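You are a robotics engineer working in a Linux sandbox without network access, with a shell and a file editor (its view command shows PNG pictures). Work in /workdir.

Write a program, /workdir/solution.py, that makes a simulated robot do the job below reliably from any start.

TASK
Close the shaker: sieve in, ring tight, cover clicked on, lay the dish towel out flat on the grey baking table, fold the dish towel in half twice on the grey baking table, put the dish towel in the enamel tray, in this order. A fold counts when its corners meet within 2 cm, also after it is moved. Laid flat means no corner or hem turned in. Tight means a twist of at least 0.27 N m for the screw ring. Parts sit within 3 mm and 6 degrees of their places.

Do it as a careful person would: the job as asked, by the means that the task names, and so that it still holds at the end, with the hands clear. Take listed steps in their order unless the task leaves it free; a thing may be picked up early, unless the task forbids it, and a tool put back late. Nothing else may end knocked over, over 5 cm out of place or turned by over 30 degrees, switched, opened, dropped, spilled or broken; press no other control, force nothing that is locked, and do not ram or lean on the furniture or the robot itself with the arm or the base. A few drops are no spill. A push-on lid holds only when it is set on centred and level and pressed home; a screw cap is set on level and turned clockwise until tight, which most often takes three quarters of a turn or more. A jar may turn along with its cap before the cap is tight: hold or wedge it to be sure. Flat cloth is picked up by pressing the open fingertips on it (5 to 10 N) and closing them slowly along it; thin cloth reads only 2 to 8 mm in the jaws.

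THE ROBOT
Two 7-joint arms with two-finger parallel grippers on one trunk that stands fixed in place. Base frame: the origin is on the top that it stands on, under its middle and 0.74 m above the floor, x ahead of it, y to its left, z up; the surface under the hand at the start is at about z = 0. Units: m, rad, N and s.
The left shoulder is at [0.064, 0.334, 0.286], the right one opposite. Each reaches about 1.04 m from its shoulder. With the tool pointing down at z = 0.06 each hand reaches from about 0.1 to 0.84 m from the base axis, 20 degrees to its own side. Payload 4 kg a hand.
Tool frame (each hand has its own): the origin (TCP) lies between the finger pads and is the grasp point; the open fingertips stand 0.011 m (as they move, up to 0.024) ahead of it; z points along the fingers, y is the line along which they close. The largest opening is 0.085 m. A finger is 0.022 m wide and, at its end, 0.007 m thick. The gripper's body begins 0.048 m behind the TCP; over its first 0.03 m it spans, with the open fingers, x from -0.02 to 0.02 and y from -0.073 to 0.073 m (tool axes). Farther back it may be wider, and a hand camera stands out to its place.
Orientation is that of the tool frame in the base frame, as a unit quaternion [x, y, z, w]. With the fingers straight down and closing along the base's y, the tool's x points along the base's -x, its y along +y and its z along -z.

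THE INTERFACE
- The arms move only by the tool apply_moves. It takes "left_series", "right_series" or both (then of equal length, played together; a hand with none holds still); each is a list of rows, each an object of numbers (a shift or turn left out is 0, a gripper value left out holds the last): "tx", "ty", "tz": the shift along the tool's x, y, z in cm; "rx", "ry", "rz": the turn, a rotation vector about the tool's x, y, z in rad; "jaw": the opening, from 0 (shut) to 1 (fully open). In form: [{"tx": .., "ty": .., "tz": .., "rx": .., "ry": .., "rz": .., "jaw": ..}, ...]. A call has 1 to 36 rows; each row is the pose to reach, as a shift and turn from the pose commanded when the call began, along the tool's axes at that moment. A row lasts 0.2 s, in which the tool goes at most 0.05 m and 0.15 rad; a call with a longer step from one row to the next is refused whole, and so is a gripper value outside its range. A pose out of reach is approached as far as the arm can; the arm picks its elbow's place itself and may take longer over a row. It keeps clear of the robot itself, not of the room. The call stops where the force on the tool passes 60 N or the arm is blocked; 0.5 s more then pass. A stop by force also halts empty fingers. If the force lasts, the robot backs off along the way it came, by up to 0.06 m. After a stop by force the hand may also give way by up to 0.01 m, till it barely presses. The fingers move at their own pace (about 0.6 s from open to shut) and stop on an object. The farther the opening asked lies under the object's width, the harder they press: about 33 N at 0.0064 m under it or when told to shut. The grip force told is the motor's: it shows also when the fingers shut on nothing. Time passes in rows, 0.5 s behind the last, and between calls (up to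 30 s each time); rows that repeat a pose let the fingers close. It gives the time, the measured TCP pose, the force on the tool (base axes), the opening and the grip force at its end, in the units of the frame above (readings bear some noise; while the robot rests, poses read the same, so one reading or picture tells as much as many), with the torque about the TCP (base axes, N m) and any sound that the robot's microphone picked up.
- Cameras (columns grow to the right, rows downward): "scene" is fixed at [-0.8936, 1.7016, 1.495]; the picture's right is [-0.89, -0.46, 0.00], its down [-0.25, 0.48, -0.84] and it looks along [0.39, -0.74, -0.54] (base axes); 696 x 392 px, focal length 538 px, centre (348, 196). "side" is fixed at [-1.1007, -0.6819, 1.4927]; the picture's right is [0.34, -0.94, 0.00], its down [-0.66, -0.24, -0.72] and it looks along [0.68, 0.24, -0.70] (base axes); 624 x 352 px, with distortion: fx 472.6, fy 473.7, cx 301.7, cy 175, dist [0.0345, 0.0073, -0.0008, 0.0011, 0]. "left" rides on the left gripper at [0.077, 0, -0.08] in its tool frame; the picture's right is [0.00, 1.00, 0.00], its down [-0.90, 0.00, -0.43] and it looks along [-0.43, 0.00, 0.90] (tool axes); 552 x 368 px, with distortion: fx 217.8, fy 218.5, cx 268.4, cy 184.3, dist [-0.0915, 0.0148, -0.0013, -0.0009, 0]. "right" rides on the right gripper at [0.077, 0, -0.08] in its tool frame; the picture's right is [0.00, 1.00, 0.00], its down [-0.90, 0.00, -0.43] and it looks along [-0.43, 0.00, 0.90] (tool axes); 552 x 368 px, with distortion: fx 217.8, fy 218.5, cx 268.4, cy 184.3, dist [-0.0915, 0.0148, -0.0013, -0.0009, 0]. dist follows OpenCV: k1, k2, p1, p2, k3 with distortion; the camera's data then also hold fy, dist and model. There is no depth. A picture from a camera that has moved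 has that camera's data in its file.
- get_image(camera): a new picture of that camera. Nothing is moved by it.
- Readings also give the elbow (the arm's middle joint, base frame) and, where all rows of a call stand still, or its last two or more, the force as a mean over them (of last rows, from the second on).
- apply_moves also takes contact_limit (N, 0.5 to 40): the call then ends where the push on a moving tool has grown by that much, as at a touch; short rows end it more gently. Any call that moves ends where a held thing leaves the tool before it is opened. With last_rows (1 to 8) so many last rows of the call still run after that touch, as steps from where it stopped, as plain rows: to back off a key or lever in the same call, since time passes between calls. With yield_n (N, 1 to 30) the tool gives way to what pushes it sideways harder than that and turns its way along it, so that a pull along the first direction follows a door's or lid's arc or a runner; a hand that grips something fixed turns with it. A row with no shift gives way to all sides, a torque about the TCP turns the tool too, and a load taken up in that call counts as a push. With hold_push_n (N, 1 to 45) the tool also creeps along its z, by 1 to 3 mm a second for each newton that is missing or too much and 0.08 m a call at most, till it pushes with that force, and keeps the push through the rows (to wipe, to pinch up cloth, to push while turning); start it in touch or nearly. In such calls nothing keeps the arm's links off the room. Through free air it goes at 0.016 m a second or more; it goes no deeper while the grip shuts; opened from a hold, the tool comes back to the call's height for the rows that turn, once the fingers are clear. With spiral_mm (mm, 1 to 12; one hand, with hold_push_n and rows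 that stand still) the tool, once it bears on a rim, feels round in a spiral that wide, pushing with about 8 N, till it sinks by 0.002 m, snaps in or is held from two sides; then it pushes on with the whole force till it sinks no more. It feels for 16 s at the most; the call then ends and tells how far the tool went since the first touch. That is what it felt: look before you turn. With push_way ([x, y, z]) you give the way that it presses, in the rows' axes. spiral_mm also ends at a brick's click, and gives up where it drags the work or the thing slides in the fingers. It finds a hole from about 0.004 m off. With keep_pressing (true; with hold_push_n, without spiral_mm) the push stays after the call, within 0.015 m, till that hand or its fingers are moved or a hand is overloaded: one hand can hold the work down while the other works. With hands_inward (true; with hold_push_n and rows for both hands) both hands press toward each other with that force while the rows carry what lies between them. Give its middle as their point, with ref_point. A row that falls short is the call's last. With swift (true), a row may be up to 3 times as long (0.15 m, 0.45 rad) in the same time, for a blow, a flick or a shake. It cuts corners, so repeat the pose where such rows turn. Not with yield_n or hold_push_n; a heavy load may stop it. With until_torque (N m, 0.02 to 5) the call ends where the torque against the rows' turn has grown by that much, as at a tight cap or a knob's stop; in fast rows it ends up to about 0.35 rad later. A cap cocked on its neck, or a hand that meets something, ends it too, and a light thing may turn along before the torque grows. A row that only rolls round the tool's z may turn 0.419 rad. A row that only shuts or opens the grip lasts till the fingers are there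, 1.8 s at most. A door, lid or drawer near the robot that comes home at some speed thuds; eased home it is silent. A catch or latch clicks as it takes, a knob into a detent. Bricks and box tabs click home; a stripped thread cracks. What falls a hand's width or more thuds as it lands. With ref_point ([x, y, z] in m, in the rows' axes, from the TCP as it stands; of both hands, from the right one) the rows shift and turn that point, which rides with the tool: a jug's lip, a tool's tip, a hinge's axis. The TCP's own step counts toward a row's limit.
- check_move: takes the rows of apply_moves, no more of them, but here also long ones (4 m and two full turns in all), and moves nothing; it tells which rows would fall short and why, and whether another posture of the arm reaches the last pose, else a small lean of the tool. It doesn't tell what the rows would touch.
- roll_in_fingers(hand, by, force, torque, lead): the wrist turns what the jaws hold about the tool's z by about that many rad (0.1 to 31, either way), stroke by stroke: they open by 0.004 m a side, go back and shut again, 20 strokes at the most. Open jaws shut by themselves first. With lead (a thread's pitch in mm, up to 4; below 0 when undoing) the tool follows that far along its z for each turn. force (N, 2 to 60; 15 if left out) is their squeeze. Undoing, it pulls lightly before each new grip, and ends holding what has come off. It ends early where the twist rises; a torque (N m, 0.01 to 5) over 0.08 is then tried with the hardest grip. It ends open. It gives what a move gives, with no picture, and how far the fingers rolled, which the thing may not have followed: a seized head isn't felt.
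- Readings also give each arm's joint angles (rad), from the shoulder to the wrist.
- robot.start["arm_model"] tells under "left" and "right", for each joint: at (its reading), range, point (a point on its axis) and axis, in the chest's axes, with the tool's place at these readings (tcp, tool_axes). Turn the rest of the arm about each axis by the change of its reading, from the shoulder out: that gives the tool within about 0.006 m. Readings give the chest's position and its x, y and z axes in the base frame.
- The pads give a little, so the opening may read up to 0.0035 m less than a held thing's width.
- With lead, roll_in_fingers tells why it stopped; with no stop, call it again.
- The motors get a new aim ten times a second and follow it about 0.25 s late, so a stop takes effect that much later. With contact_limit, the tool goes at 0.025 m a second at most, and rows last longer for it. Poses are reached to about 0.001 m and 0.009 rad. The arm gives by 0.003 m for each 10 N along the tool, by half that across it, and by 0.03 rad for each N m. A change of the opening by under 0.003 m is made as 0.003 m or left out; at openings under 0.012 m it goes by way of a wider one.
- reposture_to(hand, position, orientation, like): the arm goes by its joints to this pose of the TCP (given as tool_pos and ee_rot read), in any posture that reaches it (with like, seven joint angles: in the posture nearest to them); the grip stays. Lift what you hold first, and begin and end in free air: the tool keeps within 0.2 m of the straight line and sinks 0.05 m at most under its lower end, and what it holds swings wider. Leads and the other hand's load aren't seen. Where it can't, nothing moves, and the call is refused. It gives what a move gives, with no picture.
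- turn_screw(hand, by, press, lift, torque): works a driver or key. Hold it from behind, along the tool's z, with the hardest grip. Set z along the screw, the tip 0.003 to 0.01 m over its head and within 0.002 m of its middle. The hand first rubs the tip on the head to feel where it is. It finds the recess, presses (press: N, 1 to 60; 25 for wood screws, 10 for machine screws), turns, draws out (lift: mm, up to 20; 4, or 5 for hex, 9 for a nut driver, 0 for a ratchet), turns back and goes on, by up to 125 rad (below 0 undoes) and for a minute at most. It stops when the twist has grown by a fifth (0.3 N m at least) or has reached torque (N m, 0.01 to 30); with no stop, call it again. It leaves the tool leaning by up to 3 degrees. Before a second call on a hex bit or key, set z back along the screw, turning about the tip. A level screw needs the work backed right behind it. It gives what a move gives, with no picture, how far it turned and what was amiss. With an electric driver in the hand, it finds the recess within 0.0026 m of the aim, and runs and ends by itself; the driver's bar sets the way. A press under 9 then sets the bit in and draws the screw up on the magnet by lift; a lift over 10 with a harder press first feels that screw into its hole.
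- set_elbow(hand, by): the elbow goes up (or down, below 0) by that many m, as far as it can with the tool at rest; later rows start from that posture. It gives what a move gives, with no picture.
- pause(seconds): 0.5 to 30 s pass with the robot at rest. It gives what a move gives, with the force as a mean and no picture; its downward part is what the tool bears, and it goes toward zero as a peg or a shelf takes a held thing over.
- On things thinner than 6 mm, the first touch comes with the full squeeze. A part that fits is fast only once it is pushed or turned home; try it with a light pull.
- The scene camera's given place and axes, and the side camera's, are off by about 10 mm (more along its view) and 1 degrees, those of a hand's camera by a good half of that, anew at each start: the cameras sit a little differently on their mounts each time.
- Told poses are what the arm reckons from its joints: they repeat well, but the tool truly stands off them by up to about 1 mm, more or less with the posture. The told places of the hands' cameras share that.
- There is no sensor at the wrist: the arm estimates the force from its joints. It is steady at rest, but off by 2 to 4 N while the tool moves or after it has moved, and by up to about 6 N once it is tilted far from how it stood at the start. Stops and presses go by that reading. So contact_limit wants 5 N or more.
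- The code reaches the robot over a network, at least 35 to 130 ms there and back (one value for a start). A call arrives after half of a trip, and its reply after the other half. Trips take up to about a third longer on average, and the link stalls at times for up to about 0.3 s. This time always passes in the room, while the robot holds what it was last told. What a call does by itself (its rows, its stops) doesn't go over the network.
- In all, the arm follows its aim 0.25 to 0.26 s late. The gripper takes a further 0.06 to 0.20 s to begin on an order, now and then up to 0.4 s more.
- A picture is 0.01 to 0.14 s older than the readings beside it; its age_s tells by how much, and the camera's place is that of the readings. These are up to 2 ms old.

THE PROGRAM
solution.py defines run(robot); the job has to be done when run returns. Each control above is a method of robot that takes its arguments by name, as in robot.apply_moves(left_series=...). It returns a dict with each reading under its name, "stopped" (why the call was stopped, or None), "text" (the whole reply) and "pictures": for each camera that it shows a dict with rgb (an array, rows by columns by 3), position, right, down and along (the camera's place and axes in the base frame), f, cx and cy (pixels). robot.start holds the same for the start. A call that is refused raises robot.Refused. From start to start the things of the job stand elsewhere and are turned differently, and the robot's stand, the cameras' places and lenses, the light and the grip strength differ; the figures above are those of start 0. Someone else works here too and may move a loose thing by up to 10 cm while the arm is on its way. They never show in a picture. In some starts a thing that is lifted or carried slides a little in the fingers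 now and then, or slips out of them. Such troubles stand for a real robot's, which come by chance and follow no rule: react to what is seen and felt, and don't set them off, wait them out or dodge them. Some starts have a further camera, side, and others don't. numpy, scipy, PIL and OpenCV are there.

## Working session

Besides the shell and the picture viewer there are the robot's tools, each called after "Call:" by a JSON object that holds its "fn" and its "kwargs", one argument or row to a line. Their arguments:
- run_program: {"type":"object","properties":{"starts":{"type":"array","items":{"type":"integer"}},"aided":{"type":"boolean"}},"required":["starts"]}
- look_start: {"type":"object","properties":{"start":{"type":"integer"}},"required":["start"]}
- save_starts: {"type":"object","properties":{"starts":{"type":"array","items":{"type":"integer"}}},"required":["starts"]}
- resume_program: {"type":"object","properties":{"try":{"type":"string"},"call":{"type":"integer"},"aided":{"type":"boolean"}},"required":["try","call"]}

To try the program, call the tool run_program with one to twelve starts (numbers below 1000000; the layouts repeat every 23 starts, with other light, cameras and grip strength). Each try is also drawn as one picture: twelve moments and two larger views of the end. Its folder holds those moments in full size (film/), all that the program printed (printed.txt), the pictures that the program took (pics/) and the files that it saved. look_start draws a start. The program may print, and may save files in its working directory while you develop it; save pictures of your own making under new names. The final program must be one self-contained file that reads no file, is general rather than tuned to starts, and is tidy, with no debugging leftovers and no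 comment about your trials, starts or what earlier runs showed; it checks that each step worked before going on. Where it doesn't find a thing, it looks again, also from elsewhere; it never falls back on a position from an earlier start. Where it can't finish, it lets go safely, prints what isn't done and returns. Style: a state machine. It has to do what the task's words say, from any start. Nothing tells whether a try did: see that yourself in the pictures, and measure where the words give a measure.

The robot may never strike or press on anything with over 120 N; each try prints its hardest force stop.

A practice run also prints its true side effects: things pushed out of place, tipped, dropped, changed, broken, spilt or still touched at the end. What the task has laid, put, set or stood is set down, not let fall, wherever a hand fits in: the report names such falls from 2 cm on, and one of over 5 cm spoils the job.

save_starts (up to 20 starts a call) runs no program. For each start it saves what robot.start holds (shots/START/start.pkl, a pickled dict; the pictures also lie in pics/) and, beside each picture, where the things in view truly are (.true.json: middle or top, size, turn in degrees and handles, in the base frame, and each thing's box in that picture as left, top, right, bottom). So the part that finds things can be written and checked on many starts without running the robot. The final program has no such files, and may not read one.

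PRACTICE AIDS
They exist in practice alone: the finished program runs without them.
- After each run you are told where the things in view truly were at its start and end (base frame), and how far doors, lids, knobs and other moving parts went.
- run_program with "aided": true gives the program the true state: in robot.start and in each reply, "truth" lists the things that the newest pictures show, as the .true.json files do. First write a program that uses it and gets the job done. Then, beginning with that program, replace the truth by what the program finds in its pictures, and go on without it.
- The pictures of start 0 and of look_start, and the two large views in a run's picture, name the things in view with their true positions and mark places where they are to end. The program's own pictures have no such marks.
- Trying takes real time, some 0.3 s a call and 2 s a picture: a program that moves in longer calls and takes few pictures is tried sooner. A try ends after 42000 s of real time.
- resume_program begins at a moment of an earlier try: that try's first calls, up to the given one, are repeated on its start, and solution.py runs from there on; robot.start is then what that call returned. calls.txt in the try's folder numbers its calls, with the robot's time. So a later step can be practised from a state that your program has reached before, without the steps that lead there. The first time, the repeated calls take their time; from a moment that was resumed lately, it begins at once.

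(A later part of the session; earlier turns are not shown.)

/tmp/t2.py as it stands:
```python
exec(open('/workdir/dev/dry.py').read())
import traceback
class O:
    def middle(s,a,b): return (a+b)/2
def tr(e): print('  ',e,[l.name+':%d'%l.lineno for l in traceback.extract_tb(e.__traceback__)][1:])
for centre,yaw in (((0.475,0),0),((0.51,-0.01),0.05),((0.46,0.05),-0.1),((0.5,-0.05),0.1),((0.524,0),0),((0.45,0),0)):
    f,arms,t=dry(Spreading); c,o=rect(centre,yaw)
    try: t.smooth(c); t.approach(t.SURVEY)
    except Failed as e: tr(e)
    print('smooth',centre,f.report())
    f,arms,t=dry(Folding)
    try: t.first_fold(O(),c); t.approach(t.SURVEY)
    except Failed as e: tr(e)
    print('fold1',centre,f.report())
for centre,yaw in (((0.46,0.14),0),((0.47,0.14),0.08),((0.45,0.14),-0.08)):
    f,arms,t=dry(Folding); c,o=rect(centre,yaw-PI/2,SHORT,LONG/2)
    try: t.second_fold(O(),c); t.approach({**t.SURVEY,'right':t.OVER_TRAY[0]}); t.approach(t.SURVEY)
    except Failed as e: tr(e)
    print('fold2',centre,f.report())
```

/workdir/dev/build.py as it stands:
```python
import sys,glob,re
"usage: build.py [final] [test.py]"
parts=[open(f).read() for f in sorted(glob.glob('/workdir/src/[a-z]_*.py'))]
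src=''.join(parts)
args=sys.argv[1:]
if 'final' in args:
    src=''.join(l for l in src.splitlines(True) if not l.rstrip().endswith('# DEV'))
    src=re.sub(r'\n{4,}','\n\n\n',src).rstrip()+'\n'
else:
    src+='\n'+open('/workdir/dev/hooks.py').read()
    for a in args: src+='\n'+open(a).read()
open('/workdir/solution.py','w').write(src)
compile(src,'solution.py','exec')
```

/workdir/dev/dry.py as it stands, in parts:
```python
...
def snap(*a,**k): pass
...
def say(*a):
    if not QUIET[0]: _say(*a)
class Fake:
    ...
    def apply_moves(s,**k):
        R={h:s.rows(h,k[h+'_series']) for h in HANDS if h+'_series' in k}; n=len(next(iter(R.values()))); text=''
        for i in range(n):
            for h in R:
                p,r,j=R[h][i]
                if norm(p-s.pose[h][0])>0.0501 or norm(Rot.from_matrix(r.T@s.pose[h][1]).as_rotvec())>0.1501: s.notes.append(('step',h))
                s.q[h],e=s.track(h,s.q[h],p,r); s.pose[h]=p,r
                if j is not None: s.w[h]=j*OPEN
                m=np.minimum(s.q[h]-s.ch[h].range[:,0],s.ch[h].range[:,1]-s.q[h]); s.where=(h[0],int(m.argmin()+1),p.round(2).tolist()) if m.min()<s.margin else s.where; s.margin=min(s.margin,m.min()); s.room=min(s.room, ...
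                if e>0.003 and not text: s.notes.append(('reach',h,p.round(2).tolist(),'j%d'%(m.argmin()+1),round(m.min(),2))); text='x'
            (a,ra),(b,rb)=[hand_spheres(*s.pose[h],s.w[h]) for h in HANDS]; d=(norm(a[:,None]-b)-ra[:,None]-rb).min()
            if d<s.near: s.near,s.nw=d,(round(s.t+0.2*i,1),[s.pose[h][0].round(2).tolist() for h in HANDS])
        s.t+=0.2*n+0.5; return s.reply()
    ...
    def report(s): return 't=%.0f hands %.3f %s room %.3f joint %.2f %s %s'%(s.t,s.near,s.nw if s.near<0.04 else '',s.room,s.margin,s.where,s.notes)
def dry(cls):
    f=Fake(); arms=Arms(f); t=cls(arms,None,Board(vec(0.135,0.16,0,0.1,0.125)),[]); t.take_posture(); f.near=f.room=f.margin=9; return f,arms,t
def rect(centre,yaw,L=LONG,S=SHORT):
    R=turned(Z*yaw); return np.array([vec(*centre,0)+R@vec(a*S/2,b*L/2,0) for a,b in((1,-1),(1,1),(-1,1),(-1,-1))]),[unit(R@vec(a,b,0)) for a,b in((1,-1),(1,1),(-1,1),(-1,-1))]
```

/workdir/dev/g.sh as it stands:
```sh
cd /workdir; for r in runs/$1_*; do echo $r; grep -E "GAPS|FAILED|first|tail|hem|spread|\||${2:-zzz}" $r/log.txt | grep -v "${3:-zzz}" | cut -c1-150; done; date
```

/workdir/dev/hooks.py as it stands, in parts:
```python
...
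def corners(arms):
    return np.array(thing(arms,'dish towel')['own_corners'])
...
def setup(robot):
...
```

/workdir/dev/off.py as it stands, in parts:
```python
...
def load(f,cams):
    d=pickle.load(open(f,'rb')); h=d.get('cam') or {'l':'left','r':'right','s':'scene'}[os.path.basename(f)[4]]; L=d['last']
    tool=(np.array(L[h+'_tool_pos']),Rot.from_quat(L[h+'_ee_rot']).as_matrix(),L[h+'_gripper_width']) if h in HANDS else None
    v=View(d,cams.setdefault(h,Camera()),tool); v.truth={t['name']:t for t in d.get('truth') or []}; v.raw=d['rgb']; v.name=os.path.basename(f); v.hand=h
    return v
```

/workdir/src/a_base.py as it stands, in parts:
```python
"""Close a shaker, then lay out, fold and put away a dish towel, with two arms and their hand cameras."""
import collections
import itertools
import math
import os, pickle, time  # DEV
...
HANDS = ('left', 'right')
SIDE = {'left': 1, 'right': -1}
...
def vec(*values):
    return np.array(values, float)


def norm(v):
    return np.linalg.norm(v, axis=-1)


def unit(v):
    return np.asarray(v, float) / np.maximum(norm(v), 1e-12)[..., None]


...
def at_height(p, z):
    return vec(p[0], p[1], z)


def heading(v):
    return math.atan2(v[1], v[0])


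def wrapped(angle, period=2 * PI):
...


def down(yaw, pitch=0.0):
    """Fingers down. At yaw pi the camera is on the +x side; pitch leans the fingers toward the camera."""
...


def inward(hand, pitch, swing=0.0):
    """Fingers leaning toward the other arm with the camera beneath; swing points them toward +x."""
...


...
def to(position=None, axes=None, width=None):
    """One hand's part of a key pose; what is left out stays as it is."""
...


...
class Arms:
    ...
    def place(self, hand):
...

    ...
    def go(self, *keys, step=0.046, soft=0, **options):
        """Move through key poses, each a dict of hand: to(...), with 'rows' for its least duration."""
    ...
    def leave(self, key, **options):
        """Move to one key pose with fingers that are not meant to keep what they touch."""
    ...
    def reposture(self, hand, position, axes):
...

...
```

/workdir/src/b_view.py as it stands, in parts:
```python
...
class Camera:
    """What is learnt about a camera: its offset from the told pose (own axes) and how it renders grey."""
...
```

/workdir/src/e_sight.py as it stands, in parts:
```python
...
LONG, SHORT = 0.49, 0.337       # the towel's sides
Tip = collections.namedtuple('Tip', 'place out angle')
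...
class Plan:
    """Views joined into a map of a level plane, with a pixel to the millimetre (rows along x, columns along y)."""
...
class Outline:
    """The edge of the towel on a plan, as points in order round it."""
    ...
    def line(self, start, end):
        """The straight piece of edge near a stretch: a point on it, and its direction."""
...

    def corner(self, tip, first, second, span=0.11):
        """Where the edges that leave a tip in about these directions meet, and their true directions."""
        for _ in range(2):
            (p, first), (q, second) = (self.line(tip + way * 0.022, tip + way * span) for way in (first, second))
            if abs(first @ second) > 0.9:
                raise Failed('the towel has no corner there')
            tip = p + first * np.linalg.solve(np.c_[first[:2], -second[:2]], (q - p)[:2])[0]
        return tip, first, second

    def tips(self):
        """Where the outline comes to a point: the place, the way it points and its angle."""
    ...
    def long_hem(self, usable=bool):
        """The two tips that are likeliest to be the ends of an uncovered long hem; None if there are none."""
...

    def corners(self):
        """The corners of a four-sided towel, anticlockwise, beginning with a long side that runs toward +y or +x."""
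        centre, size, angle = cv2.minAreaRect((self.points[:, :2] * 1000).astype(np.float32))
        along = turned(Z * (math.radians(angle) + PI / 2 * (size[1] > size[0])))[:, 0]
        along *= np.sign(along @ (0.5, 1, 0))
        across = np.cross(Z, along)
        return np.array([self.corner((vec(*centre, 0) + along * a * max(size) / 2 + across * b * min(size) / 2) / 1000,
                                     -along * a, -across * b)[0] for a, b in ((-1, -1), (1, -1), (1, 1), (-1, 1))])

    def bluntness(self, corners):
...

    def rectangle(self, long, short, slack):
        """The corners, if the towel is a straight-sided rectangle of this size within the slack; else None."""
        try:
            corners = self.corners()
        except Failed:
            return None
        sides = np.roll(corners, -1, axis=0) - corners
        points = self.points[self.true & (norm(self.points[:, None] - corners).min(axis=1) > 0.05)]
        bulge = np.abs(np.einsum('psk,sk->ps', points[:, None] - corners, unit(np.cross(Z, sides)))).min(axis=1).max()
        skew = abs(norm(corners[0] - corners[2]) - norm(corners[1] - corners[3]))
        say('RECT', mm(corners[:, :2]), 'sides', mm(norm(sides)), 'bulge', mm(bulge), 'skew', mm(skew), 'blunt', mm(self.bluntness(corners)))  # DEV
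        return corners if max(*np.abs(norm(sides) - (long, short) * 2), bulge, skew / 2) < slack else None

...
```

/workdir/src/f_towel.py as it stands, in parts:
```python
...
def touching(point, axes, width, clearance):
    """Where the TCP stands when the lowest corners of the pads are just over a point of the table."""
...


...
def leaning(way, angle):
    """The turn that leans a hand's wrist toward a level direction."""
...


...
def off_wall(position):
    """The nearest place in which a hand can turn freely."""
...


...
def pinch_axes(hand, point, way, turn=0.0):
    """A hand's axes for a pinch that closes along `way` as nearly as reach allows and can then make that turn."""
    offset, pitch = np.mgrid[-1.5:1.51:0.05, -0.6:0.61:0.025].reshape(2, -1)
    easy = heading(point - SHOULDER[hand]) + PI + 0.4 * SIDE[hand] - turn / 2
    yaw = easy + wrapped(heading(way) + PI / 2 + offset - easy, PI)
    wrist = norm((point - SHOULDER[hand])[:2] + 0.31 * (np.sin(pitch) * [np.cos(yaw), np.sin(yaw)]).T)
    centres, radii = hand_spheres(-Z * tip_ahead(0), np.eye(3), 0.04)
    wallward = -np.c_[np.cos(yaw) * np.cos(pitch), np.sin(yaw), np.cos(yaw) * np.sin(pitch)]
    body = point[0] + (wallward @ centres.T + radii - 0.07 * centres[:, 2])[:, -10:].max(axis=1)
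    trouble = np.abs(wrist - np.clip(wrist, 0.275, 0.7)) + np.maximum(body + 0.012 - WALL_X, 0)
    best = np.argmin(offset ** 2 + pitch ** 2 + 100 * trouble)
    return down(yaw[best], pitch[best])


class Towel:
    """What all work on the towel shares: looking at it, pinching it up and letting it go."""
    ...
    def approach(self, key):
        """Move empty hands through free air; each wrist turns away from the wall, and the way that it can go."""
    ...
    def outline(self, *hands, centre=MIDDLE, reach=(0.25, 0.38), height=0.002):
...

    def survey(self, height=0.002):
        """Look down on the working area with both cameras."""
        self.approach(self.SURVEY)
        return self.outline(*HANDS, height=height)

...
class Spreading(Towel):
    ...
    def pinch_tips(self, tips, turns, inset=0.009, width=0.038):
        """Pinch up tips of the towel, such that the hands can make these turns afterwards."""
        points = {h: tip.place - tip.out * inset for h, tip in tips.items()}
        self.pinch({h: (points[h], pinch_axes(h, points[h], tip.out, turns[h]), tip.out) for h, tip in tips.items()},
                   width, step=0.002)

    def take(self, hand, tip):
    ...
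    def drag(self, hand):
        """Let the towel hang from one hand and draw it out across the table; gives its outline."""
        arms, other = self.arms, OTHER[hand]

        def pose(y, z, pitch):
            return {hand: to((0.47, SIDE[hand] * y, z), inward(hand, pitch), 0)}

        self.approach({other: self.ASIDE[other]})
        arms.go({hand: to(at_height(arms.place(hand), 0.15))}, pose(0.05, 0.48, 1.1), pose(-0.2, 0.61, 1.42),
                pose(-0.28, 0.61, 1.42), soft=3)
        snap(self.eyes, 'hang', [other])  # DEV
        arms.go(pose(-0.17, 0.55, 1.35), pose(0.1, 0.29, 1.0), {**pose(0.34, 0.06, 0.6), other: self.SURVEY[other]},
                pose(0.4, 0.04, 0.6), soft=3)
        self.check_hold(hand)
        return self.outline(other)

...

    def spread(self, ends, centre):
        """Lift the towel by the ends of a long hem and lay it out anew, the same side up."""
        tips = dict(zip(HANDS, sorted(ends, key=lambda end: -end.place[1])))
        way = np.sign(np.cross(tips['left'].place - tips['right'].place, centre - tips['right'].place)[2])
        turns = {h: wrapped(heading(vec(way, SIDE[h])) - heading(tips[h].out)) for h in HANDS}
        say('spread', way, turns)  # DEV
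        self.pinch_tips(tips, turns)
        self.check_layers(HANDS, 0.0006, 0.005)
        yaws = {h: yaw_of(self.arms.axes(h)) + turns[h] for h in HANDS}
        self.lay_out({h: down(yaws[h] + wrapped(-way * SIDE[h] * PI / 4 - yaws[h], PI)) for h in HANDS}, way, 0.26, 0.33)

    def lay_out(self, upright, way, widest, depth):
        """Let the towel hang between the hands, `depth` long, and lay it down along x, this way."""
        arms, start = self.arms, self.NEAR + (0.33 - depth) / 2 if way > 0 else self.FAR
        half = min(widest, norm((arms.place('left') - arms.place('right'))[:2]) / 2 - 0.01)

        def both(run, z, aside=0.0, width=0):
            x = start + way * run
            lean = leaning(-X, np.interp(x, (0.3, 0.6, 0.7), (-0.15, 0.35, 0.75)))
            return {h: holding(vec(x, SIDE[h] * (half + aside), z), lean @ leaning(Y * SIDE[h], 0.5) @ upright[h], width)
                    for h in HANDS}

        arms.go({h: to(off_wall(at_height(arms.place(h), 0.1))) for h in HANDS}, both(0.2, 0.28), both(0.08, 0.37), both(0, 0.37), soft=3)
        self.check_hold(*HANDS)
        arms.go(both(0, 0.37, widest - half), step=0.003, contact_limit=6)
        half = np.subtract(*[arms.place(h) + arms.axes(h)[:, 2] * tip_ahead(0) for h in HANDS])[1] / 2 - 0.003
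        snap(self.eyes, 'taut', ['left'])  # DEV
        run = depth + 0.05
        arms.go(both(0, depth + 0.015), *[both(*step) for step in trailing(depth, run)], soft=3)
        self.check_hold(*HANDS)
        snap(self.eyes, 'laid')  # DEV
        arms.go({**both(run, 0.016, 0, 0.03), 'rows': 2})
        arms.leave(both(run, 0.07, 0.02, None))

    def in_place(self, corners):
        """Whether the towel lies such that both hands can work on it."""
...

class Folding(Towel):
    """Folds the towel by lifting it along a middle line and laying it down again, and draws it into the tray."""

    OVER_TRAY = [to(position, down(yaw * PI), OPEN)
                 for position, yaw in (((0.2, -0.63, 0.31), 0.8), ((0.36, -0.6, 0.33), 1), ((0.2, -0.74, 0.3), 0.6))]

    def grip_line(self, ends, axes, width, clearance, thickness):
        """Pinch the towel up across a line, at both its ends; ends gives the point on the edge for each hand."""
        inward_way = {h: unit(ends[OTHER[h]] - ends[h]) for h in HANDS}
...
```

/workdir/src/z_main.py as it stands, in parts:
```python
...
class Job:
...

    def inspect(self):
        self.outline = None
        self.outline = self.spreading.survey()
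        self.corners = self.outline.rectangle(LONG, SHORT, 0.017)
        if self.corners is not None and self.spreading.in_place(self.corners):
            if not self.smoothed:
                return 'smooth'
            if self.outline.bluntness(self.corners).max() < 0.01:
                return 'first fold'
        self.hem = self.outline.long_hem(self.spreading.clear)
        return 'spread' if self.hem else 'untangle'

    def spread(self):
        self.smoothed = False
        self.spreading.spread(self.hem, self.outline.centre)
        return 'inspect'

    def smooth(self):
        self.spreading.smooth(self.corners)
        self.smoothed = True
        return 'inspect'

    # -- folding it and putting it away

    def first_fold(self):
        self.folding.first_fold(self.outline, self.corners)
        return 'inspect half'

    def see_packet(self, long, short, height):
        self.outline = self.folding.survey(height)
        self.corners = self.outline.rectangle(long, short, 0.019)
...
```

View /workdir/v/a.png

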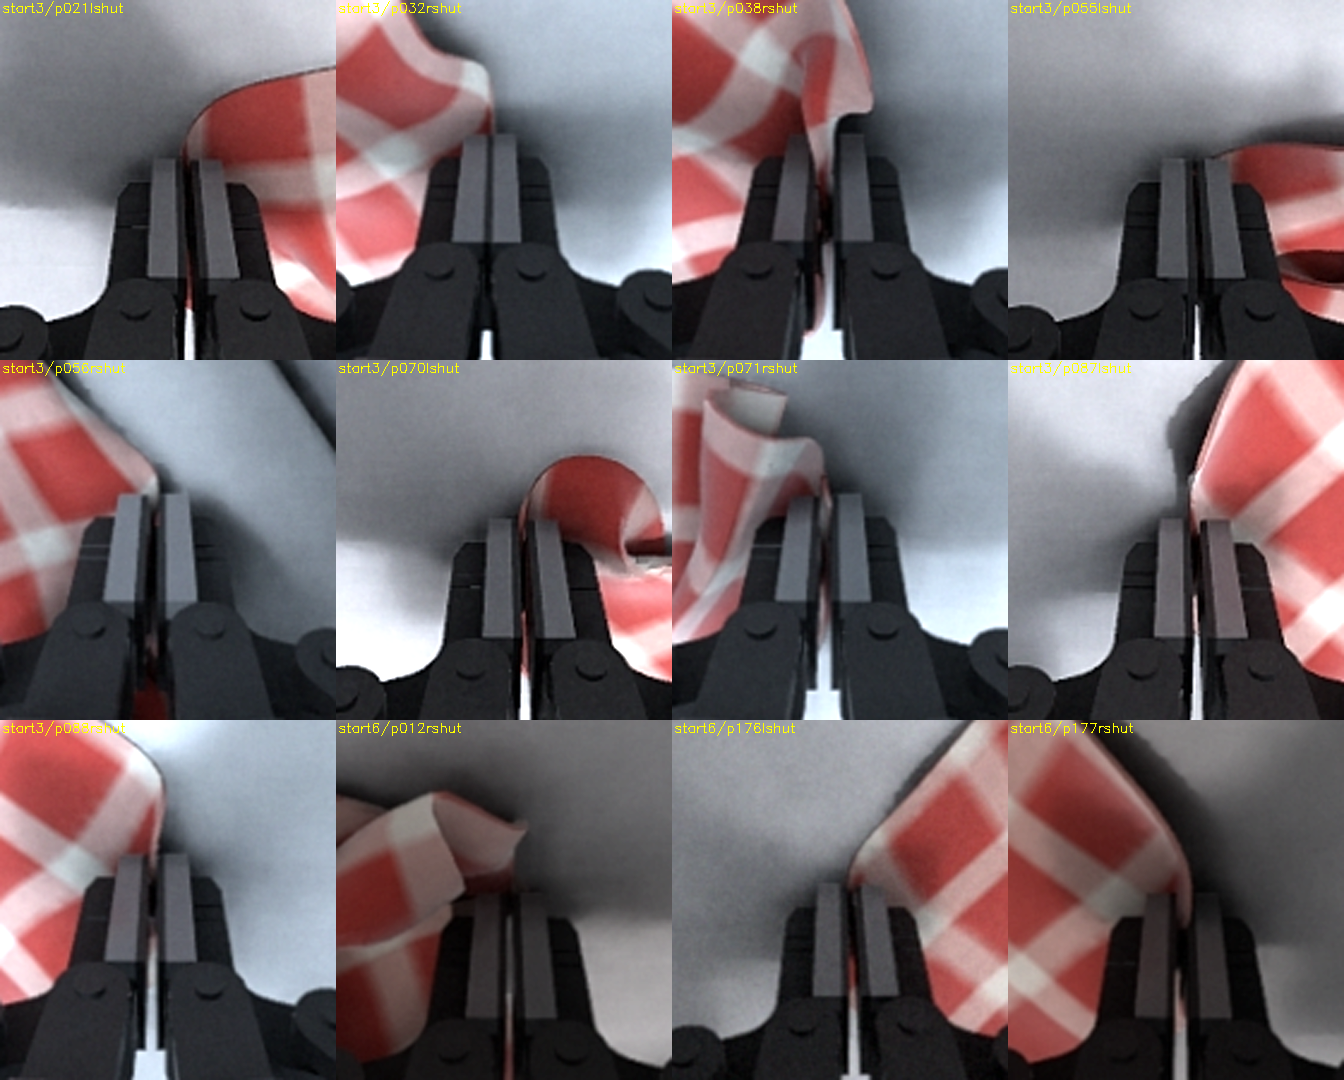

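```bash
cd /workdir && python3 - <<'E'
p='src/f_towel.py'; s=open(p).read()
def rep(a,b,n=1):
    global s
    assert s.count(a)>=1,a
    s=s.replace(a,b)
rep('''        """Look down on the working area with both cameras."""
        self.approach(self.SURVEY)
        return''','''        """Look down on the working area with both cameras; a flipped wrist or a drifted elbow is set right."""
        with contextlib.suppress(Failed):
            self.approach(self.SURVEY)
        for hand, (position, axes, _) in self.SURVEY.items():
            joints = self.arms.reading[hand + '_joint angles']
            if joints[5] < 0 or abs(joints[2]) > 1.1 or norm(self.arms.place(hand) - position) > 0.01:
                self.arms.reposture(hand, position, axes)
        return''')
rep('''                   width, step=0.002)
''','''                   width, step=0.0012)
        self.arms.leave({h: to(self.arms.place(h) + Z * 0.025) for h in tips})
''')
rep('''        arms.go({hand: to(at_height(arms.place(hand), 0.15))}, pose(0.05''','''        arms.go({hand: to(off_wall(at_height(arms.place(hand), 0.15)))}, pose(0.05''')
rep('''    def spread(self, ends, centre):
        """Lift the towel by the ends of a long hem and lay it out anew, the same side up."""''','''    def spread(self, ends, centre, flip):
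        """Lift the towel by the ends of a long hem and lay it out anew, the same side up or flipped."""''')
rep('''        turns = {h: wrapped(heading(vec(way, SIDE[h])) - heading(tips[h].out)) for h in HANDS}
        say('spread', way, turns)  # DEV
''','''        face = -1 if flip else 1
        turns = {h: wrapped(heading(vec(way, SIDE[h] * face)) - heading(tips[h].out)) for h in HANDS}
        way *= face
        say('spread', way, flip, turns)  # DEV
''')
rep("self.NEAR + (0.33 - depth) / 2 if way > 0","self.NEAR if way > 0")
rep("lean = leaning(-X, np.interp(x, (0.3, 0.6, 0.7), (-0.15, 0.35, 0.75)))","lean = leaning(-X, np.interp(x, (0.3, 0.6, 0.7), (-0.15, 0.2 + 0.4 * z, 0.35 + 1.1 * z)))")
a=s.index("    def smooth("); b=s.index("class Folding")
s=s[:a]+'''    def smooth(self, corners, bluntness):
        """Wipe the corners outward and press them down, since tips that were pinched stand up or lie turned over."""
        sides = unit(np.roll(corners, -1, axis=0) - corners)
        outs = unit(np.roll(sides, 1, axis=0) - sides)
        for pair in ({'left': 1, 'right': 0}, {'left': 2, 'right': 3}):
            axes = {h: pinch_axes(h, corners[i], outs[i]) for h, i in pair.items()}
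            start = 0.045 + 2 * bluntness[list(pair.values())].max()

            def both(inset, clearance):
                return {h: to(touching(corners[i] - outs[i] * inset, axes[h], 0, clearance), axes[h], 0) for h, i in pair.items()}

            self.approach(both(start, 0.05))
            self.arms.leave(both(start, 0.0045))
            self.arms.leave({**both(0.009, 0.004), 'rows': 4})
            snap(self.eyes, 'wipe')  # DEV
            self.arms.leave({**both(0.009, 0), 'rows': 3})
            self.arms.leave(both(0.009, 0.05))
            snap(self.eyes, 'wiped')  # DEV


'''+s[b:]
open(p,'w').write(s)

p='src/a_base.py'; s=open(p).read()
rep("import collections\n","import collections\nimport contextlib\n")
open(p,'w').write(s)

p='src/e_sight.py'; s=open(p).read()
rep('''    def corner(self, tip, first, second, span=0.11):
        """Where the edges that leave a tip in about these directions meet, and their true directions."""''','''    def corner(self, tip, first, second, stretch):
        """Where the edges that leave a tip in about these directions meet, as judged from a stretch of them."""''')
rep("self.line(tip + way * 0.022, tip + way * span)","self.line(tip + way * stretch[0], tip + way * stretch[1])")
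rep("        return tip, first, second\n","        return tip\n")
rep("    def corners(self):","    def corners(self, stretch):")
rep("-along * a, -across * b)[0] for","-along * a, -across * b, stretch) for")
rep("def rectangle(self, long, short, slack):","def rectangle(self, long, short, slack, stretch=(0.022, 0.11)):")
rep("corners = self.corners()","corners = self.corners(stretch)")
open(p,'w').write(s)

p='src/z_main.py'; s=open(p).read()
a=s.index("    def inspect(self):"); b=s.index("    # -- folding it")
s=s[:a]+'''    def inspect(self):
        self.outline = None
        self.outline = self.spreading.survey()
        self.corners = self.outline.rectangle(LONG, SHORT, 0.025, stretch=(0.06, 0.28))
        if self.corners is not None and self.spreading.in_place(self.corners):
            if not self.smoothed:
                return 'smooth'
            self.corners = self.outline.rectangle(LONG, SHORT, 0.017)
            if self.corners is not None and self.outline.bluntness(self.corners).max() < 0.01:
                return 'first fold'
        self.hem = self.outline.long_hem(self.spreading.clear)
        return 'spread' if self.hem else 'untangle'

    def spread(self):
        """A corner that is turned under comes to lie on top when the towel is flipped; there it can be wiped out."""
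        sharp = sum(tip.angle < 1.75 for tip in self.outline.tips())
        flip = self.outline.area > 0.9 * LONG * SHORT and (sharp < 4 or self.smoothed)
        self.smoothed = False
        self.spreading.spread(self.hem, self.outline.centre, flip)
        return 'inspect'

    def smooth(self):
        self.spreading.smooth(self.corners, self.outline.bluntness(self.corners))
        self.smoothed = True
        return 'inspect'

'''+s[b:]
open(p,'w').write(s)

p='dev/dry.py'; s=open(p).read()
rep("if e>0.003 and not text:","if s.q[h][5]<0.35 and not any(n[0]=='flip' for n in s.notes): s.notes.append(('flip',h,p.round(2).tolist(),s.q[h].round(2).tolist()))\n                if e>0.003 and not text:")
open(p,'w').write(s)
E
cat > /tmp/t3.py <<'E'
exec(open('/workdir/dev/dry.py').read())
import traceback
def tr(e): print('  ',e,[l.name+':%d'%l.lineno for l in traceback.extract_tb(e.__traceback__)][1:])
for centre,yaw in (((0.475,0),0),((0.52,0),0),((0.46,0.03),-0.15),((0.48,-0.03),0.15)):
  for hem in ((0,1),(2,3)):
    for flip in (0,1):
        f,arms,t=dry(Spreading); c,o=rect(centre,yaw)
        try: t.spread([Tip(c[i],o[i],1.5) for i in hem],vec(*centre,0),flip); t.approach(t.SURVEY)
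        except Failed as e: tr(e)
        print(centre,hem,flip,f.report())
f,arms,t=dry(Spreading)
arms.go({'left':to((0.47,0.4,0.04),inward('left',0.6),0),'right':to((0.47,-0.17,0.04),down(0.3),0)})
t.lay_out({h: inward(h, 0) for h in HANDS}, 1, 0.28, 0.28); t.approach(t.SURVEY); print(f.report())
E
python3 /tmp/t3.py
cat > /tmp/t4.py <<'E'
exec(open('/workdir/dev/off.py').read())
def draw(*a): pass
for r,ns in (('057_start3',(82,100)),('057_start6',(158,171))):
    cams0,can,red=pickle.load(open('/workdir/dev/state_%s.pkl'%r[-1],'rb')); cams={}
    for h in HANDS: cams[h]=Camera(); cams[h].mount,cams[h].grey=cams0[h]
    for n in ns:
        vs=[load('/workdir/runs/%s/p%03d%s.pkl'%(r,k,c),cams) for k,c in ((n-1,'l'),(n,'r'))]
        o=Outline(Plan(vs,Towel.MIDDLE,(0.25,0.38),red)); print(r,n,o.area/LONG/SHORT,[round(t.angle,2) for t in o.tips()]); o.rectangle(LONG,SHORT,0.025,(0.06,0.28))
E
cat dev/hooks.py | grep "def mm" >> /tmp/mm.py; sed -i '1a def mm(v): return np.round(np.array(v)*1000).astype(int).tolist()' /tmp/t4.py; python3 /tmp/t4.py
```

```text
(0.475, 0) (0, 1) 0 t=28 hands 0.250  room 0.010 joint 0.30 ('l', 6, [0.28, 0.27, 0.39]) []
(0.475, 0) (0, 1) 1 t=24 hands 0.250  room 0.012 joint 0.22 ('r', 4, [0.32, -0.27, 0.03]) []
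(0.475, 0) (2, 3) 0 t=22 hands 0.250  room 0.012 joint 0.06 ('l', 4, [0.31, 0.24, 0.03]) [('flip', 'left', [0.31, 0.24, 0.06], [0.17, 0.45, -0.15, 2.42, 0.03, 0.28, -1.12])]
(0.475, 0) (2, 3) 1 t=24 hands 0.250  room 0.038 joint 0.06 ('l', 4, [0.31, 0.24, 0.03]) [('flip', 'left', [0.31, 0.24, 0.06], [0.17, 0.45, -0.15, 2.42, 0.03, 0.28, -1.12])]
(0.52, 0) (0, 1) 0 t=28 hands 0.250  room 0.008 joint 0.45 ('l', 6, [0.28, 0.27, 0.39]) [('flip', 'left', [0.57, 0.22, 0.15], [-0.29, 0.52, -0.52, 1.96, 0.17, 0.3, -0.16])]
   the left hand would come too near the furniture ['spread:1490', 'pinch_tips:1414', 'pinch:1374', 'approach:1323', 'leave:244', 'go:220']
(0.52, 0) (0, 1) 1 t=4 hands 0.259  room 0.095 joint 0.75 ('r', 7, [0.6, -0.24, 0.09]) []
(0.52, 0) (2, 3) 0 t=22 hands 0.250  room 0.012 joint 0.18 ('l', 4, [0.36, 0.24, 0.03]) [('flip', 'left', [0.36, 0.24, 0.06], [0.19, 0.48, -0.11, 2.3, 0.12, 0.33, -1.19])]
(0.52, 0) (2, 3) 1 t=24 hands 0.250  room 0.038 joint 0.18 ('l', 4, [0.36, 0.24, 0.03]) [('flip', 'left', [0.36, 0.24, 0.06], [0.19, 0.48, -0.11, 2.3, 0.12, 0.33, -1.19])]
(0.46, 0.03) (0, 1) 0 t=28 hands 0.250  room 0.009 joint 0.29 ('l', 6, [0.28, 0.27, 0.39]) [('flip', 'left', [0.58, 0.27, 0.13], [-0.35, 0.57, -0.34, 1.95, -0.61, 0.35, 0.97])]
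(0.46, 0.03) (0, 1) 1 t=25 hands 0.250  room 0.012 joint 0.22 ('r', 4, [0.32, -0.27, 0.03]) []
(0.46, 0.03) (2, 3) 0 t=22 hands 0.250  room 0.012 joint 0.05 ('r', 4, [0.27, -0.19, 0.03]) [('flip', 'left', [0.33, 0.29, 0.06], [0.02, 0.45, -0.12, 2.4, 0.11, 0.27, -0.87])]
(0.46, 0.03) (2, 3) 1 t=31 hands 0.250  room 0.029 joint 0.06 ('r', 4, [0.27, -0.19, 0.03]) [('flip', 'left', [0.33, 0.29, 0.06], [0.02, 0.45, -0.11, 2.4, 0.11, 0.27, -0.86])]
(0.48, -0.03) (0, 1) 0 t=28 hands 0.250  room 0.007 joint 0.23 ('r', 6, [0.28, -0.24, 0.39]) [('flip', 'right', [0.59, -0.28, 0.11], [-0.59, 0.73, -0.62, 1.88, -0.27, 0.34, 1.01])]
(0.48, -0.03) (0, 1) 1 t=25 hands 0.250  room 0.006 joint 0.22 ('l', 4, [0.32, 0.27, 0.03]) []
(0.48, -0.03) (2, 3) 0 t=22 hands 0.250  room 0.012 joint 0.05 ('l', 4, [0.28, 0.18, 0.03]) [('flip', 'left', [0.28, 0.18, 0.06], [0.29, 0.46, -0.22, 2.42, -0.11, 0.27, -1.27])]
(0.48, -0.03) (2, 3) 1 t=32 hands 0.250  room 0.029 joint 0.06 ('l', 4, [0.28, 0.18, 0.03]) [('flip', 'left', [0.28, 0.18, 0.06], [0.14, 0.48, -0.42, 2.42, 0.24, 0.28, 1.51])]
t=19 hands 0.250  room 0.041 joint 0.16 ('r', 7, [0.47, -0.17, 0.04]) []
057_start3 82 0.9563192636104887 [np.float64(2.39), np.float64(1.82), np.float64(1.75), np.float64(1.67)]
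RECT [[570, -292], [625, 196], [292, 239], [251, -237]] sides [491, 336, 478, 324] bulge 8 skew 26 blunt [7, 6, 1, 30]
057_start3 100 0.992799612426573 [np.float64(2.2), np.float64(1.76), np.float64(2.17), np.float64(1.75)]
RECT [[692, -234], [689, 253], [348, 258], [354, -230]] sides [487, 341, 489, 338] bulge 6 skew 12 blunt [7, 12, 2, 17]
057_start6 158 0.9789347786592382 [np.float64(2.46), np.float64(2.02), np.float64(1.72), np.float64(1.75), np.float64(1.77)]
RECT [[613, -274], [635, 209], [301, 239], [280, -247]] sides [484, 336, 487, 333] bulge 6 skew 23 blunt [4, 5, 5, 26]
057_start6 171 0.9815145642826864 [np.float64(2.38), np.float64(2.25), np.float64(2.06), np.float64(1.94), np.float64(1.82)]
RECT [[622, -279], [640, 211], [307, 232], [286, -250]] sides [490, 334, 482, 338] bulge 5 skew 19 blunt [12, 6, 4, 28]
```

```bash
cd /workdir && python3 - <<'E'
import pickle,glob,numpy as np
for r,lo,hi in (('057_start3',66,100),('057_start6',123,142)):
    for f in sorted(glob.glob('/workdir/runs/%s/p*.pkl'%r)):
        if not lo<=int(f[-8:-5])<=hi: continue
        L=pickle.load(open(f,'rb'))['last']
        print(f[-20:],np.round(L['left_tool_pos'],2),np.round(L['left_joint angles'],2),np.round(L['right_joint angles'],2),np.round(L['left_elbow'],2))
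E
```

```text
057_start3/p066r.pkl [0.49 0.18 0.28] [ 0.54  0.38  0.3   1.49 -0.11  1.29 -1.79] [ 0.68  0.39  0.51  1.5  -0.19  1.3  -1.72] [0.2  0.25 0.68]
057_start3/p070l.pkl [0.57 0.16 0.02] [ 0.26  0.83 -0.04  1.61 -0.07  0.63 -0.71] [ 0.26  0.61  0.19  2.23 -0.49  0.24 -1.08] [0.36 0.26 0.57]
057_start3/p071r.pkl [0.57 0.16 0.02] [ 0.26  0.83 -0.04  1.61 -0.07  0.63 -0.71] [ 0.26  0.61  0.19  2.23 -0.49  0.24 -1.08] [0.36 0.26 0.57]
057_start3/p074l.pkl [0.69 0.24 0.38] [-0.34  0.38 -0.28  1.52 -0.76  0.74 -0.03] [-0.12  0.36  0.04  1.53 -0.92  0.83  0.08] [0.2  0.39 0.68]
057_start3/p076l.pkl [0.32 0.24 0.03] [-0.4   0.7  -0.26  2.34 -0.8   0.43  0.13] [-0.23  0.67 -0.03  2.36 -0.99  0.55  0.35] [0.31 0.44 0.61]
057_start3/p077r.pkl [0.32 0.24 0.03] [-0.4   0.7  -0.26  2.34 -0.8   0.43  0.13] [-0.23  0.67 -0.03  2.36 -0.99  0.55  0.35] [0.31 0.44 0.61]
057_start3/p081l.pkl [0.49 0.18 0.28] [ 0.87  0.44  0.82  1.5  -0.33  1.34 -1.59] [ 1.03  0.55  1.14  1.51 -0.5   1.4  -1.44] [0.19 0.19 0.66]
057_start3/p082r.pkl [0.49 0.18 0.28] [ 0.87  0.44  0.82  1.5  -0.33  1.34 -1.59] [ 1.03  0.55  1.14  1.51 -0.5   1.4  -1.44] [0.19 0.19 0.66]
057_start3/p087l.pkl [0.62 0.19 0.03] [ 0.24  0.96  0.07  1.28 -0.16  0.98  0.8 ] [ 0.25  0.84  0.32  1.61 -0.46  0.82  0.85] [0.4  0.25 0.53]
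057_start3/p088r.pkl [0.62 0.19 0.03] [ 0.24  0.96  0.07  1.28 -0.16  0.98  0.8 ] [ 0.25  0.84  0.32  1.61 -0.46  0.82  0.85] [0.4  0.25 0.53]
057_start3/p091l.pkl [0.28 0.25 0.39] [-0.28 -0.09 -0.03  1.82 -0.45  1.68  1.02] [ 0.01 -0.1   0.23  1.82 -0.44  1.67  0.97] [0.02 0.32 0.7 ]
057_start3/p093l.pkl [0.65 0.25 0.03] [-0.66  1.11 -0.82  1.85 -1.01 -0.06  2.32] [-0.71  1.18 -0.93  1.85 -1.28 -0.16  2.65] [0.35 0.57 0.48]
057_start3/p094r.pkl [0.65 0.25 0.03] [-0.66  1.11 -0.82  1.85 -1.01 -0.06  2.32] [-0.71  1.18 -0.93  1.85 -1.28 -0.16  2.65] [0.35 0.57 0.48]
057_start3/p099l.pkl [0.49 0.18 0.28] [-0.32  0.62 -1.14  1.46 -2.58 -1.42  0.74] [-0.36  0.67 -1.26  1.46 -2.5  -1.47  0.67] [0.28 0.42 0.63]
057_start3/p100r.pkl [0.49 0.18 0.28] [-0.32  0.62 -1.14  1.46 -2.58 -1.42  0.74] [-0.36  0.67 -1.26  1.46 -2.5  -1.47  0.67] [0.28 0.42 0.63]
057_start6/p123r.pkl [0.49 0.18 0.28] [ 1.05  0.57  1.21  1.51 -0.54  1.43 -1.4 ] [ 1.1   0.65  1.36  1.51 -0.64  1.49 -1.31] [0.18 0.13 0.64]
057_start6/p129l.pkl [0.66 0.2  0.03] [ 0.23  1.02  0.25  1.16 -0.48  1.05  1.45] [ 0.13  0.95  0.35  1.41 -0.81  0.87  1.48] [0.41 0.25 0.5 ]
057_start6/p130r.pkl [0.66 0.2  0.03] [ 0.23  1.02  0.25  1.16 -0.48  1.05  1.45] [ 0.13  0.95  0.35  1.41 -0.81  0.87  1.48] [0.41 0.25 0.5 ]
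057_start6/p133l.pkl [0.28 0.26 0.39] [ 0.08 -0.09  0.34  1.81 -0.42  1.69  1.  ] [ 0.17 -0.1   0.42  1.82 -0.41  1.68  0.99] [0.02 0.34 0.7 ]
057_start6/p135l.pkl [0.65 0.26 0.03] [-0.21  0.9  -0.05  1.87 -1.74  0.57  2.75] [-0.16  0.89  0.03  1.87 -1.74  0.62  2.73] [0.38 0.4  0.55]
057_start6/p136r.pkl [0.65 0.26 0.03] [-0.21  0.9  -0.05  1.87 -1.74  0.57  2.75] [-0.16  0.89  0.03  1.87 -1.74  0.62  2.73] [0.38 0.4  0.55]
057_start6/p141l.pkl [0.49 0.18 0.28] [-0.02  0.43 -0.54  1.46 -2.92 -1.31  1.04] [-0.07  0.45 -0.62  1.46 -2.88 -1.32  1.01] [0.23 0.34 0.67]
057_start6/p142r.pkl [0.49 0.18 0.28] [-0.02  0.43 -0.54  1.46 -2.92 -1.31  1.04] [-0.07  0.45 -0.62  1.46 -2.88 -1.32  1.01] [0.23 0.34 0.67]
```

```bash
cd /workdir && sed -i 's/np.maximum(body + 0.012 - WALL_X, 0)/np.maximum(body + 0.016 - WALL_X, 0)/' src/f_towel.py && sed -i 's/tip.angle < 1.75 for tip in self.outline/tip.angle < 1.9 for tip in self.outline/' src/z_main.py && python3 /tmp/t3.py | grep -v flip | head -20; python3 /tmp/t2.py | grep -E "smooth|would" ; tail -2 runs/057_start6/calls.txt; cat > dev/t.py <<'E'
def run(robot):
    job=setup(robot); job.until=job.arms.reading['time']+170; job.run('inspect')
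E
python3 dev/build.py dev/t.py
```

```text
(0.475, 0) (0, 1) 1 t=24 hands 0.250  room 0.012 joint 0.22 ('r', 4, [0.32, -0.27, 0.03]) []
(0.52, 0) (0, 1) 1 t=25 hands 0.250  room 0.010 joint 0.22 ('r', 4, [0.32, -0.27, 0.03]) []
(0.46, 0.03) (0, 1) 1 t=25 hands 0.250  room 0.012 joint 0.22 ('r', 4, [0.32, -0.27, 0.03]) []
(0.48, -0.03) (0, 1) 1 t=25 hands 0.250  room 0.010 joint 0.22 ('l', 4, [0.32, 0.27, 0.03]) []
t=19 hands 0.250  room 0.041 joint 0.16 ('r', 7, [0.47, -0.17, 0.04]) []
184 321.0 s apply_moves
185 324.7 s apply_movesTraceback (most recent call last):
  File "/tmp/t2.py", line 8, in <module>
    try: t.smooth(c); t.approach(t.SURVEY)
         ~~~~~~~~^^^
TypeError: Spreading.smooth() missing 1 required positional argument: 'bluntness'
```

```bash
cd /workdir && sed -i 's/t.smooth(c)/t.smooth(c,np.zeros(4)+0.01)/' /tmp/t2.py && python3 /tmp/t2.py | grep -E "smooth|would"
```

```text
smooth (0.475, 0) t=23 hands 0.243  room 0.025 joint 0.13 ('l', 4, [0.31, 0.23, 0.02]) [('flip', 'left', [0.34, 0.2, 0.03], [0.31, 0.57, -0.03, 2.28, -0.22, 0.33, -0.91])]
smooth (0.51, -0.01) t=23 hands 0.245  room 0.015 joint 0.18 ('l', 4, [0.34, 0.22, 0.02]) [('flip', 'right', [0.56, -0.2, 0.15], [-0.1, 0.48, -0.39, 1.97, 0.25, 0.29, -0.46])]
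smooth (0.46, 0.05) t=23 hands 0.250  room 0.025 joint 0.12 ('l', 4, [0.32, 0.3, 0.02]) [('flip', 'left', [0.35, 0.26, 0.03], [0.18, 0.57, -0.0, 2.28, -0.16, 0.34, -0.67])]
smooth (0.5, -0.05) t=23 hands 0.247  room 0.013 joint 0.19 ('l', 4, [0.31, 0.17, 0.02]) [('flip', 'right', [0.56, -0.22, 0.15], [-0.17, 0.48, -0.42, 1.98, 0.21, 0.29, -0.38])]
smooth (0.524, 0) t=23 hands 0.244  room 0.012 joint 0.24 ('l', 4, [0.36, 0.24, 0.02]) [('flip', 'left', [0.56, 0.19, 0.15], [-0.05, 0.47, -0.36, 1.97, 0.28, 0.29, -0.53])]
smooth (0.45, 0) t=22 hands 0.236  room 0.037 joint 0.13 ('r', 4, [0.28, -0.24, 0.03]) [('flip', 'left', [0.29, 0.23, 0.03], [0.07, 0.58, -0.17, 2.36, -0.27, 0.34, -0.69])]
```

Call:
{"fn": "resume_program", "kwargs": {
  "try": "057_start6",
  "call": 185,
  "aided": true
}}

```text
start 6: the program ran to its end; ended at 496 s after 103 calls; force stops 0; side effects: none; picture: runs/058_start6/film.png
truly, at the start (base frame, m): sieve top middle [0.216, 0.207, 0.022], turned -63.0 degrees; screw ring middle [0.049, 0.214, 0.02], turned 28.0 degrees; dust cover middle [0.107, 0.112, 0.019], turned 44.0 degrees; dish towel middle [0.157, -0.206, 0.027], its own corners [[0.221, -0.309, 0.001], [0.12, -0.196, 0.001], [0.02, -0.173, 0.002], [0.231, -0.275, 0.044]], 15% lying open; grey baking table top [0.33, -0.23, 0.0], turned 90.0 degrees; towel tray top [0.133, -0.656, 0.004], turned -70.0 degrees; enamel tray middle [0.133, -0.656, 0.014], turned -70.0 degrees; shaker can middle [0.195, 0.125, 0.055], turned -90.0 degrees
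truly, at the end (base frame, m): sieve top middle [0.216, 0.207, 0.022], turned -63.0 degrees; screw ring middle [0.049, 0.214, 0.02], turned 28.0 degrees; dust cover middle [0.107, 0.112, 0.019], turned 44.0 degrees; dish towel middle [0.428, 0.002, 0.005], its own corners [[0.543, 0.092, 0.004], [0.536, 0.103, 0.002], [0.515, 0.102, 0.006], [0.517, 0.096, 0.025]], 27% lying open; grey baking table top [0.33, -0.23, 0.0], turned 90.0 degrees; towel tray top [0.133, -0.656, 0.004], turned -70.0 degrees; shaker can middle [0.195, 0.125, 0.055], turned -90.0 degrees; small drying board middle [0.135, 0.16, 0.006], turned -90.0 degrees
truly, parts that move: pink mailer right front ear turns from 90 (shut) to 0 (open) degrees: -0 at the start, -0 to -0 on the way, -0 at the end; pink mailer front wall turns from 90 (shut) to 0 (open) degrees: 0 at the start, 0 to 0 on the way, 0 at the end; pink mailer right outer wall turns from 90 (shut) to 0 (open) degrees: -0 at the start, -0 to -0 on the way, -0 at the end; pink mailer right inner wall turns from 90 (shut) to 0 (open) degrees: 0 at the start, 0 to 0 on the way, 0 at the end; pink mailer back wall turns from 90 (shut) to 0 (open) degrees: -0 at the start, -0 to -0 on the way, -0 at the end; pink mailer left front ear turns from 90 (shut) to 0 (open) degrees: -0 at the start, -0 to -0 on the way, -0 at the end; pink mailer left inner wall turns from 90 (shut) to 0 (open) degrees: 0 at the start, 0 to 0 on the way, 0 at the end; pink mailer left outer wall turns from 90 (shut) to 0 (open) degrees: 0 at the start, 0 to 0 on the way, 0 at the end
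inspect quarter: the corners do not meet
```

```bash
cd /workdir && sh dev/g.sh 058 "STATE|RECT|TRAY|INSIDE|repos"
```

```text
runs/058_start6
STATE inspect call 0 t 324.7
3 repos t=343.0(41) l [0.4897, 0.1799, 0.28] F[0.6, -2.3, 1.0] w0.0851 g0
4 repos t=353.6(33) r [0.4908, -0.18, 0.2796] F[0.3, 2.4, 0.4] w0.0851 g0
GAPS survey (685 -251 1) (670 236 8) (330 225 2) (389 -228 1) 01:487 32:456 03:296 12:340 02:593 13:542 0.98
RECT [[686, -248], [673, 234], [328, 222], [354, -262]] sides [481, 344, 485, 333] bulge 6 skew 1 blunt [4, 1, 4, 27]
STATE smooth call 6 t 353.6
GAPS wipe (690 -252 1) (671 236 7) (330 225 2) (389 -228 1) 01:488 32:456 03:301 12:341 02:597 13:543 0.98
GAPS wiped (690 -253 1) (670 236 8) (330 225 2) (389 -228 1) 01:489 32:456 03:302 12:340 02:598 13:542 0.98
GAPS wipe (666 -286 1) (653 206 8) (313 198 2) (374 -253 1) 01:492 32:455 03:293 12:340 02:599 13:537 0.99
GAPS wiped (661 -292 1) (649 199 8) (309 192 2) (372 -260 1) 01:491 32:456 03:290 12:340 02:598 13:536 0.99
STATE inspect call 26 t 378.1
GAPS survey (661 -292 1) (649 199 8) (309 192 2) (372 -260 1) 01:491 32:456 03:290 12:340 02:598 13:536 0.99
RECT [[659, -288], [652, 198], [308, 189], [322, -297]] sides [486, 344, 487, 337] bulge 7 skew 2 blunt [3, 4, 4, 34]
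RECT [[664, -290], [649, 200], [310, 190], [327, -290]] sides [490, 339, 480, 338] bulge 9 skew 10 blunt [9, 4, 3, 26]
hem [0.321, -0.241, 0.0] [0.312, 0.188, 0.0] len 0.429 straight 0.98 bare 1.00 blunt 0.67 -> 0.45
hem [0.359, -0.287, 0.0] [0.312, 0.188, 0.0] len 0.477 straight 0.93 bare 0.31 blunt 0.65 -> 0.37
hem [0.655, -0.29, 0.0] [0.648, 0.196, 0.0] len 0.486 straight 0.98 bare 1.00 blunt 0.07 -> 1.39
STATE spread call 29 t 380.9
spread -1.0 True {'left': -1.5114917885081642, 'right': 1.7565715909513528}
GAPS shut (655 -278 1) (641 187 7) (327 186 3) (381 -260 1) 01:465 32:449 03:274 12:314 02:568 13:517 0.96
    | stopped in row 10 (right hand): the force on the tool changed by as much as was asked; the commanded pose now lies on the row's line, as far alo
GAPS taut (702 -239 370) (700 243 375) (716 236 48) (744 -235 84) 01:482 32:473 03:289 12:327 02:574 13:561 0.1
GAPS laid (322 -238 13) (324 238 16) (659 227 4) (607 -237 30) 01:476 32:467 03:285 12:335 02:574 13:553 0.97
STATE inspect call 44 t 406.4
GAPS survey (298 -247 1) (315 240 1) (658 227 4) (607 -237 30) 01:487 32:467 03:310 12:343 02:595 13:560 0.99
RECT [[638, -263], [664, 227], [320, 236], [303, -249]] sides [491, 344, 486, 335] bulge 5 skew 7 blunt [26, 6, 1, 3]
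STATE smooth call 47 t 409.3
GAPS wipe (298 -249 1) (317 238 1) (660 225 3) (644 -270 7) 01:487 32:495 03:346 12:343 02:596 13:604 1.0
GAPS wiped (298 -249 1) (317 238 1) (659 225 4) (636 -265 20) 01:487 32:490 03:338 12:342 02:595 13:595 1.0
GAPS wipe (299 -250 1) (317 238 1) (659 225 4) (637 -266 19) 01:488 32:491 03:338 12:342 02:596 13:597 1.0
GAPS wiped (298 -250 1) (317 238 1) (659 225 4) (637 -266 19) 01:488 32:491 03:339 12:342 02:596 13:597 1.0
STATE inspect call 66 t 431.8
GAPS survey (298 -250 1) (317 238 1) (659 225 4) (637 -266 19) 01:488 32:491 03:339 12:342 02:596 13:597 1.0
RECT [[640, -267], [665, 225], [321, 233], [303, -251]] sides [492, 344, 485, 337] bulge 5 skew 4 blunt [1, 6, 0, 3]
RECT [[643, -268], [660, 225], [316, 235], [300, -252]] sides [493, 344, 487, 343] bulge 10 skew 2 blunt [3, 3, 6, 7]
STATE first fold call 69 t 434.5
GAPS shut (301 -230 1) (323 217 1) (666 198 4) (639 -248 18) 01:447 32:447 03:338 12:343 02:562 13:562 0.92
GAPS apex (274 -67 30) (275 -54 26) (616 -53 22) (600 -87 26) 01:13 32:37 03:326 12:341 02:342 13:326 0.04
GAPS landed (275 38 3) (276 40 1) (619 40 2) (613 32 23) 01:3 32:23 03:338 12:343 02:344 13:337 0.49
STATE inspect half call 81 t 454.1
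GAPS survey (275 38 3) (276 40 1) (619 40 2) (613 32 23) 01:3 32:23 03:338 12:343 02:344 13:337 0.51
RECT [[277, 33], [623, 27], [625, 271], [279, 273]] sides [346, 244, 346, 240] bulge 7 skew 1 blunt [6, 0, 0, 0]
STATE second fold call 85 t 459.1
GAPS shut (313 38 3) (313 41 1) (586 43 1) (581 39 23) 01:3 32:22 03:268 12:273 02:273 13:268 0.4
GAPS apex (532 191 36) (526 197 34) (503 196 37) (501 232 48) 01:8 32:37 03:52 12:23 02:29 13:45 0.08
GAPS landed (544 92 4) (536 102 2) (516 102 6) (517 95 27) 01:12 32:22 03:35 12:20 02:29 13:32 0.25
STATE find tray call 97 t 484.5
TRAY [0.134, -0.656, 0.0] 20 0.7591
STATE inspect quarter call 99 t 489.3
GAPS survey (543 92 4) (536 103 2) (515 102 6) (517 96 25) 01:13 32:20 03:33 12:21 02:29 13:30 0.27
RECT [[323, -101], [556, -63], [545, 103], [282, 65]] sides [236, 167, 266, 171] bulge 6 skew 1 blunt [2, 1, 11, 24]
FAILED inspect quarter the corners do not meet
STATE inspect call 103 t 496.1
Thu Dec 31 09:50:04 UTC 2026
```

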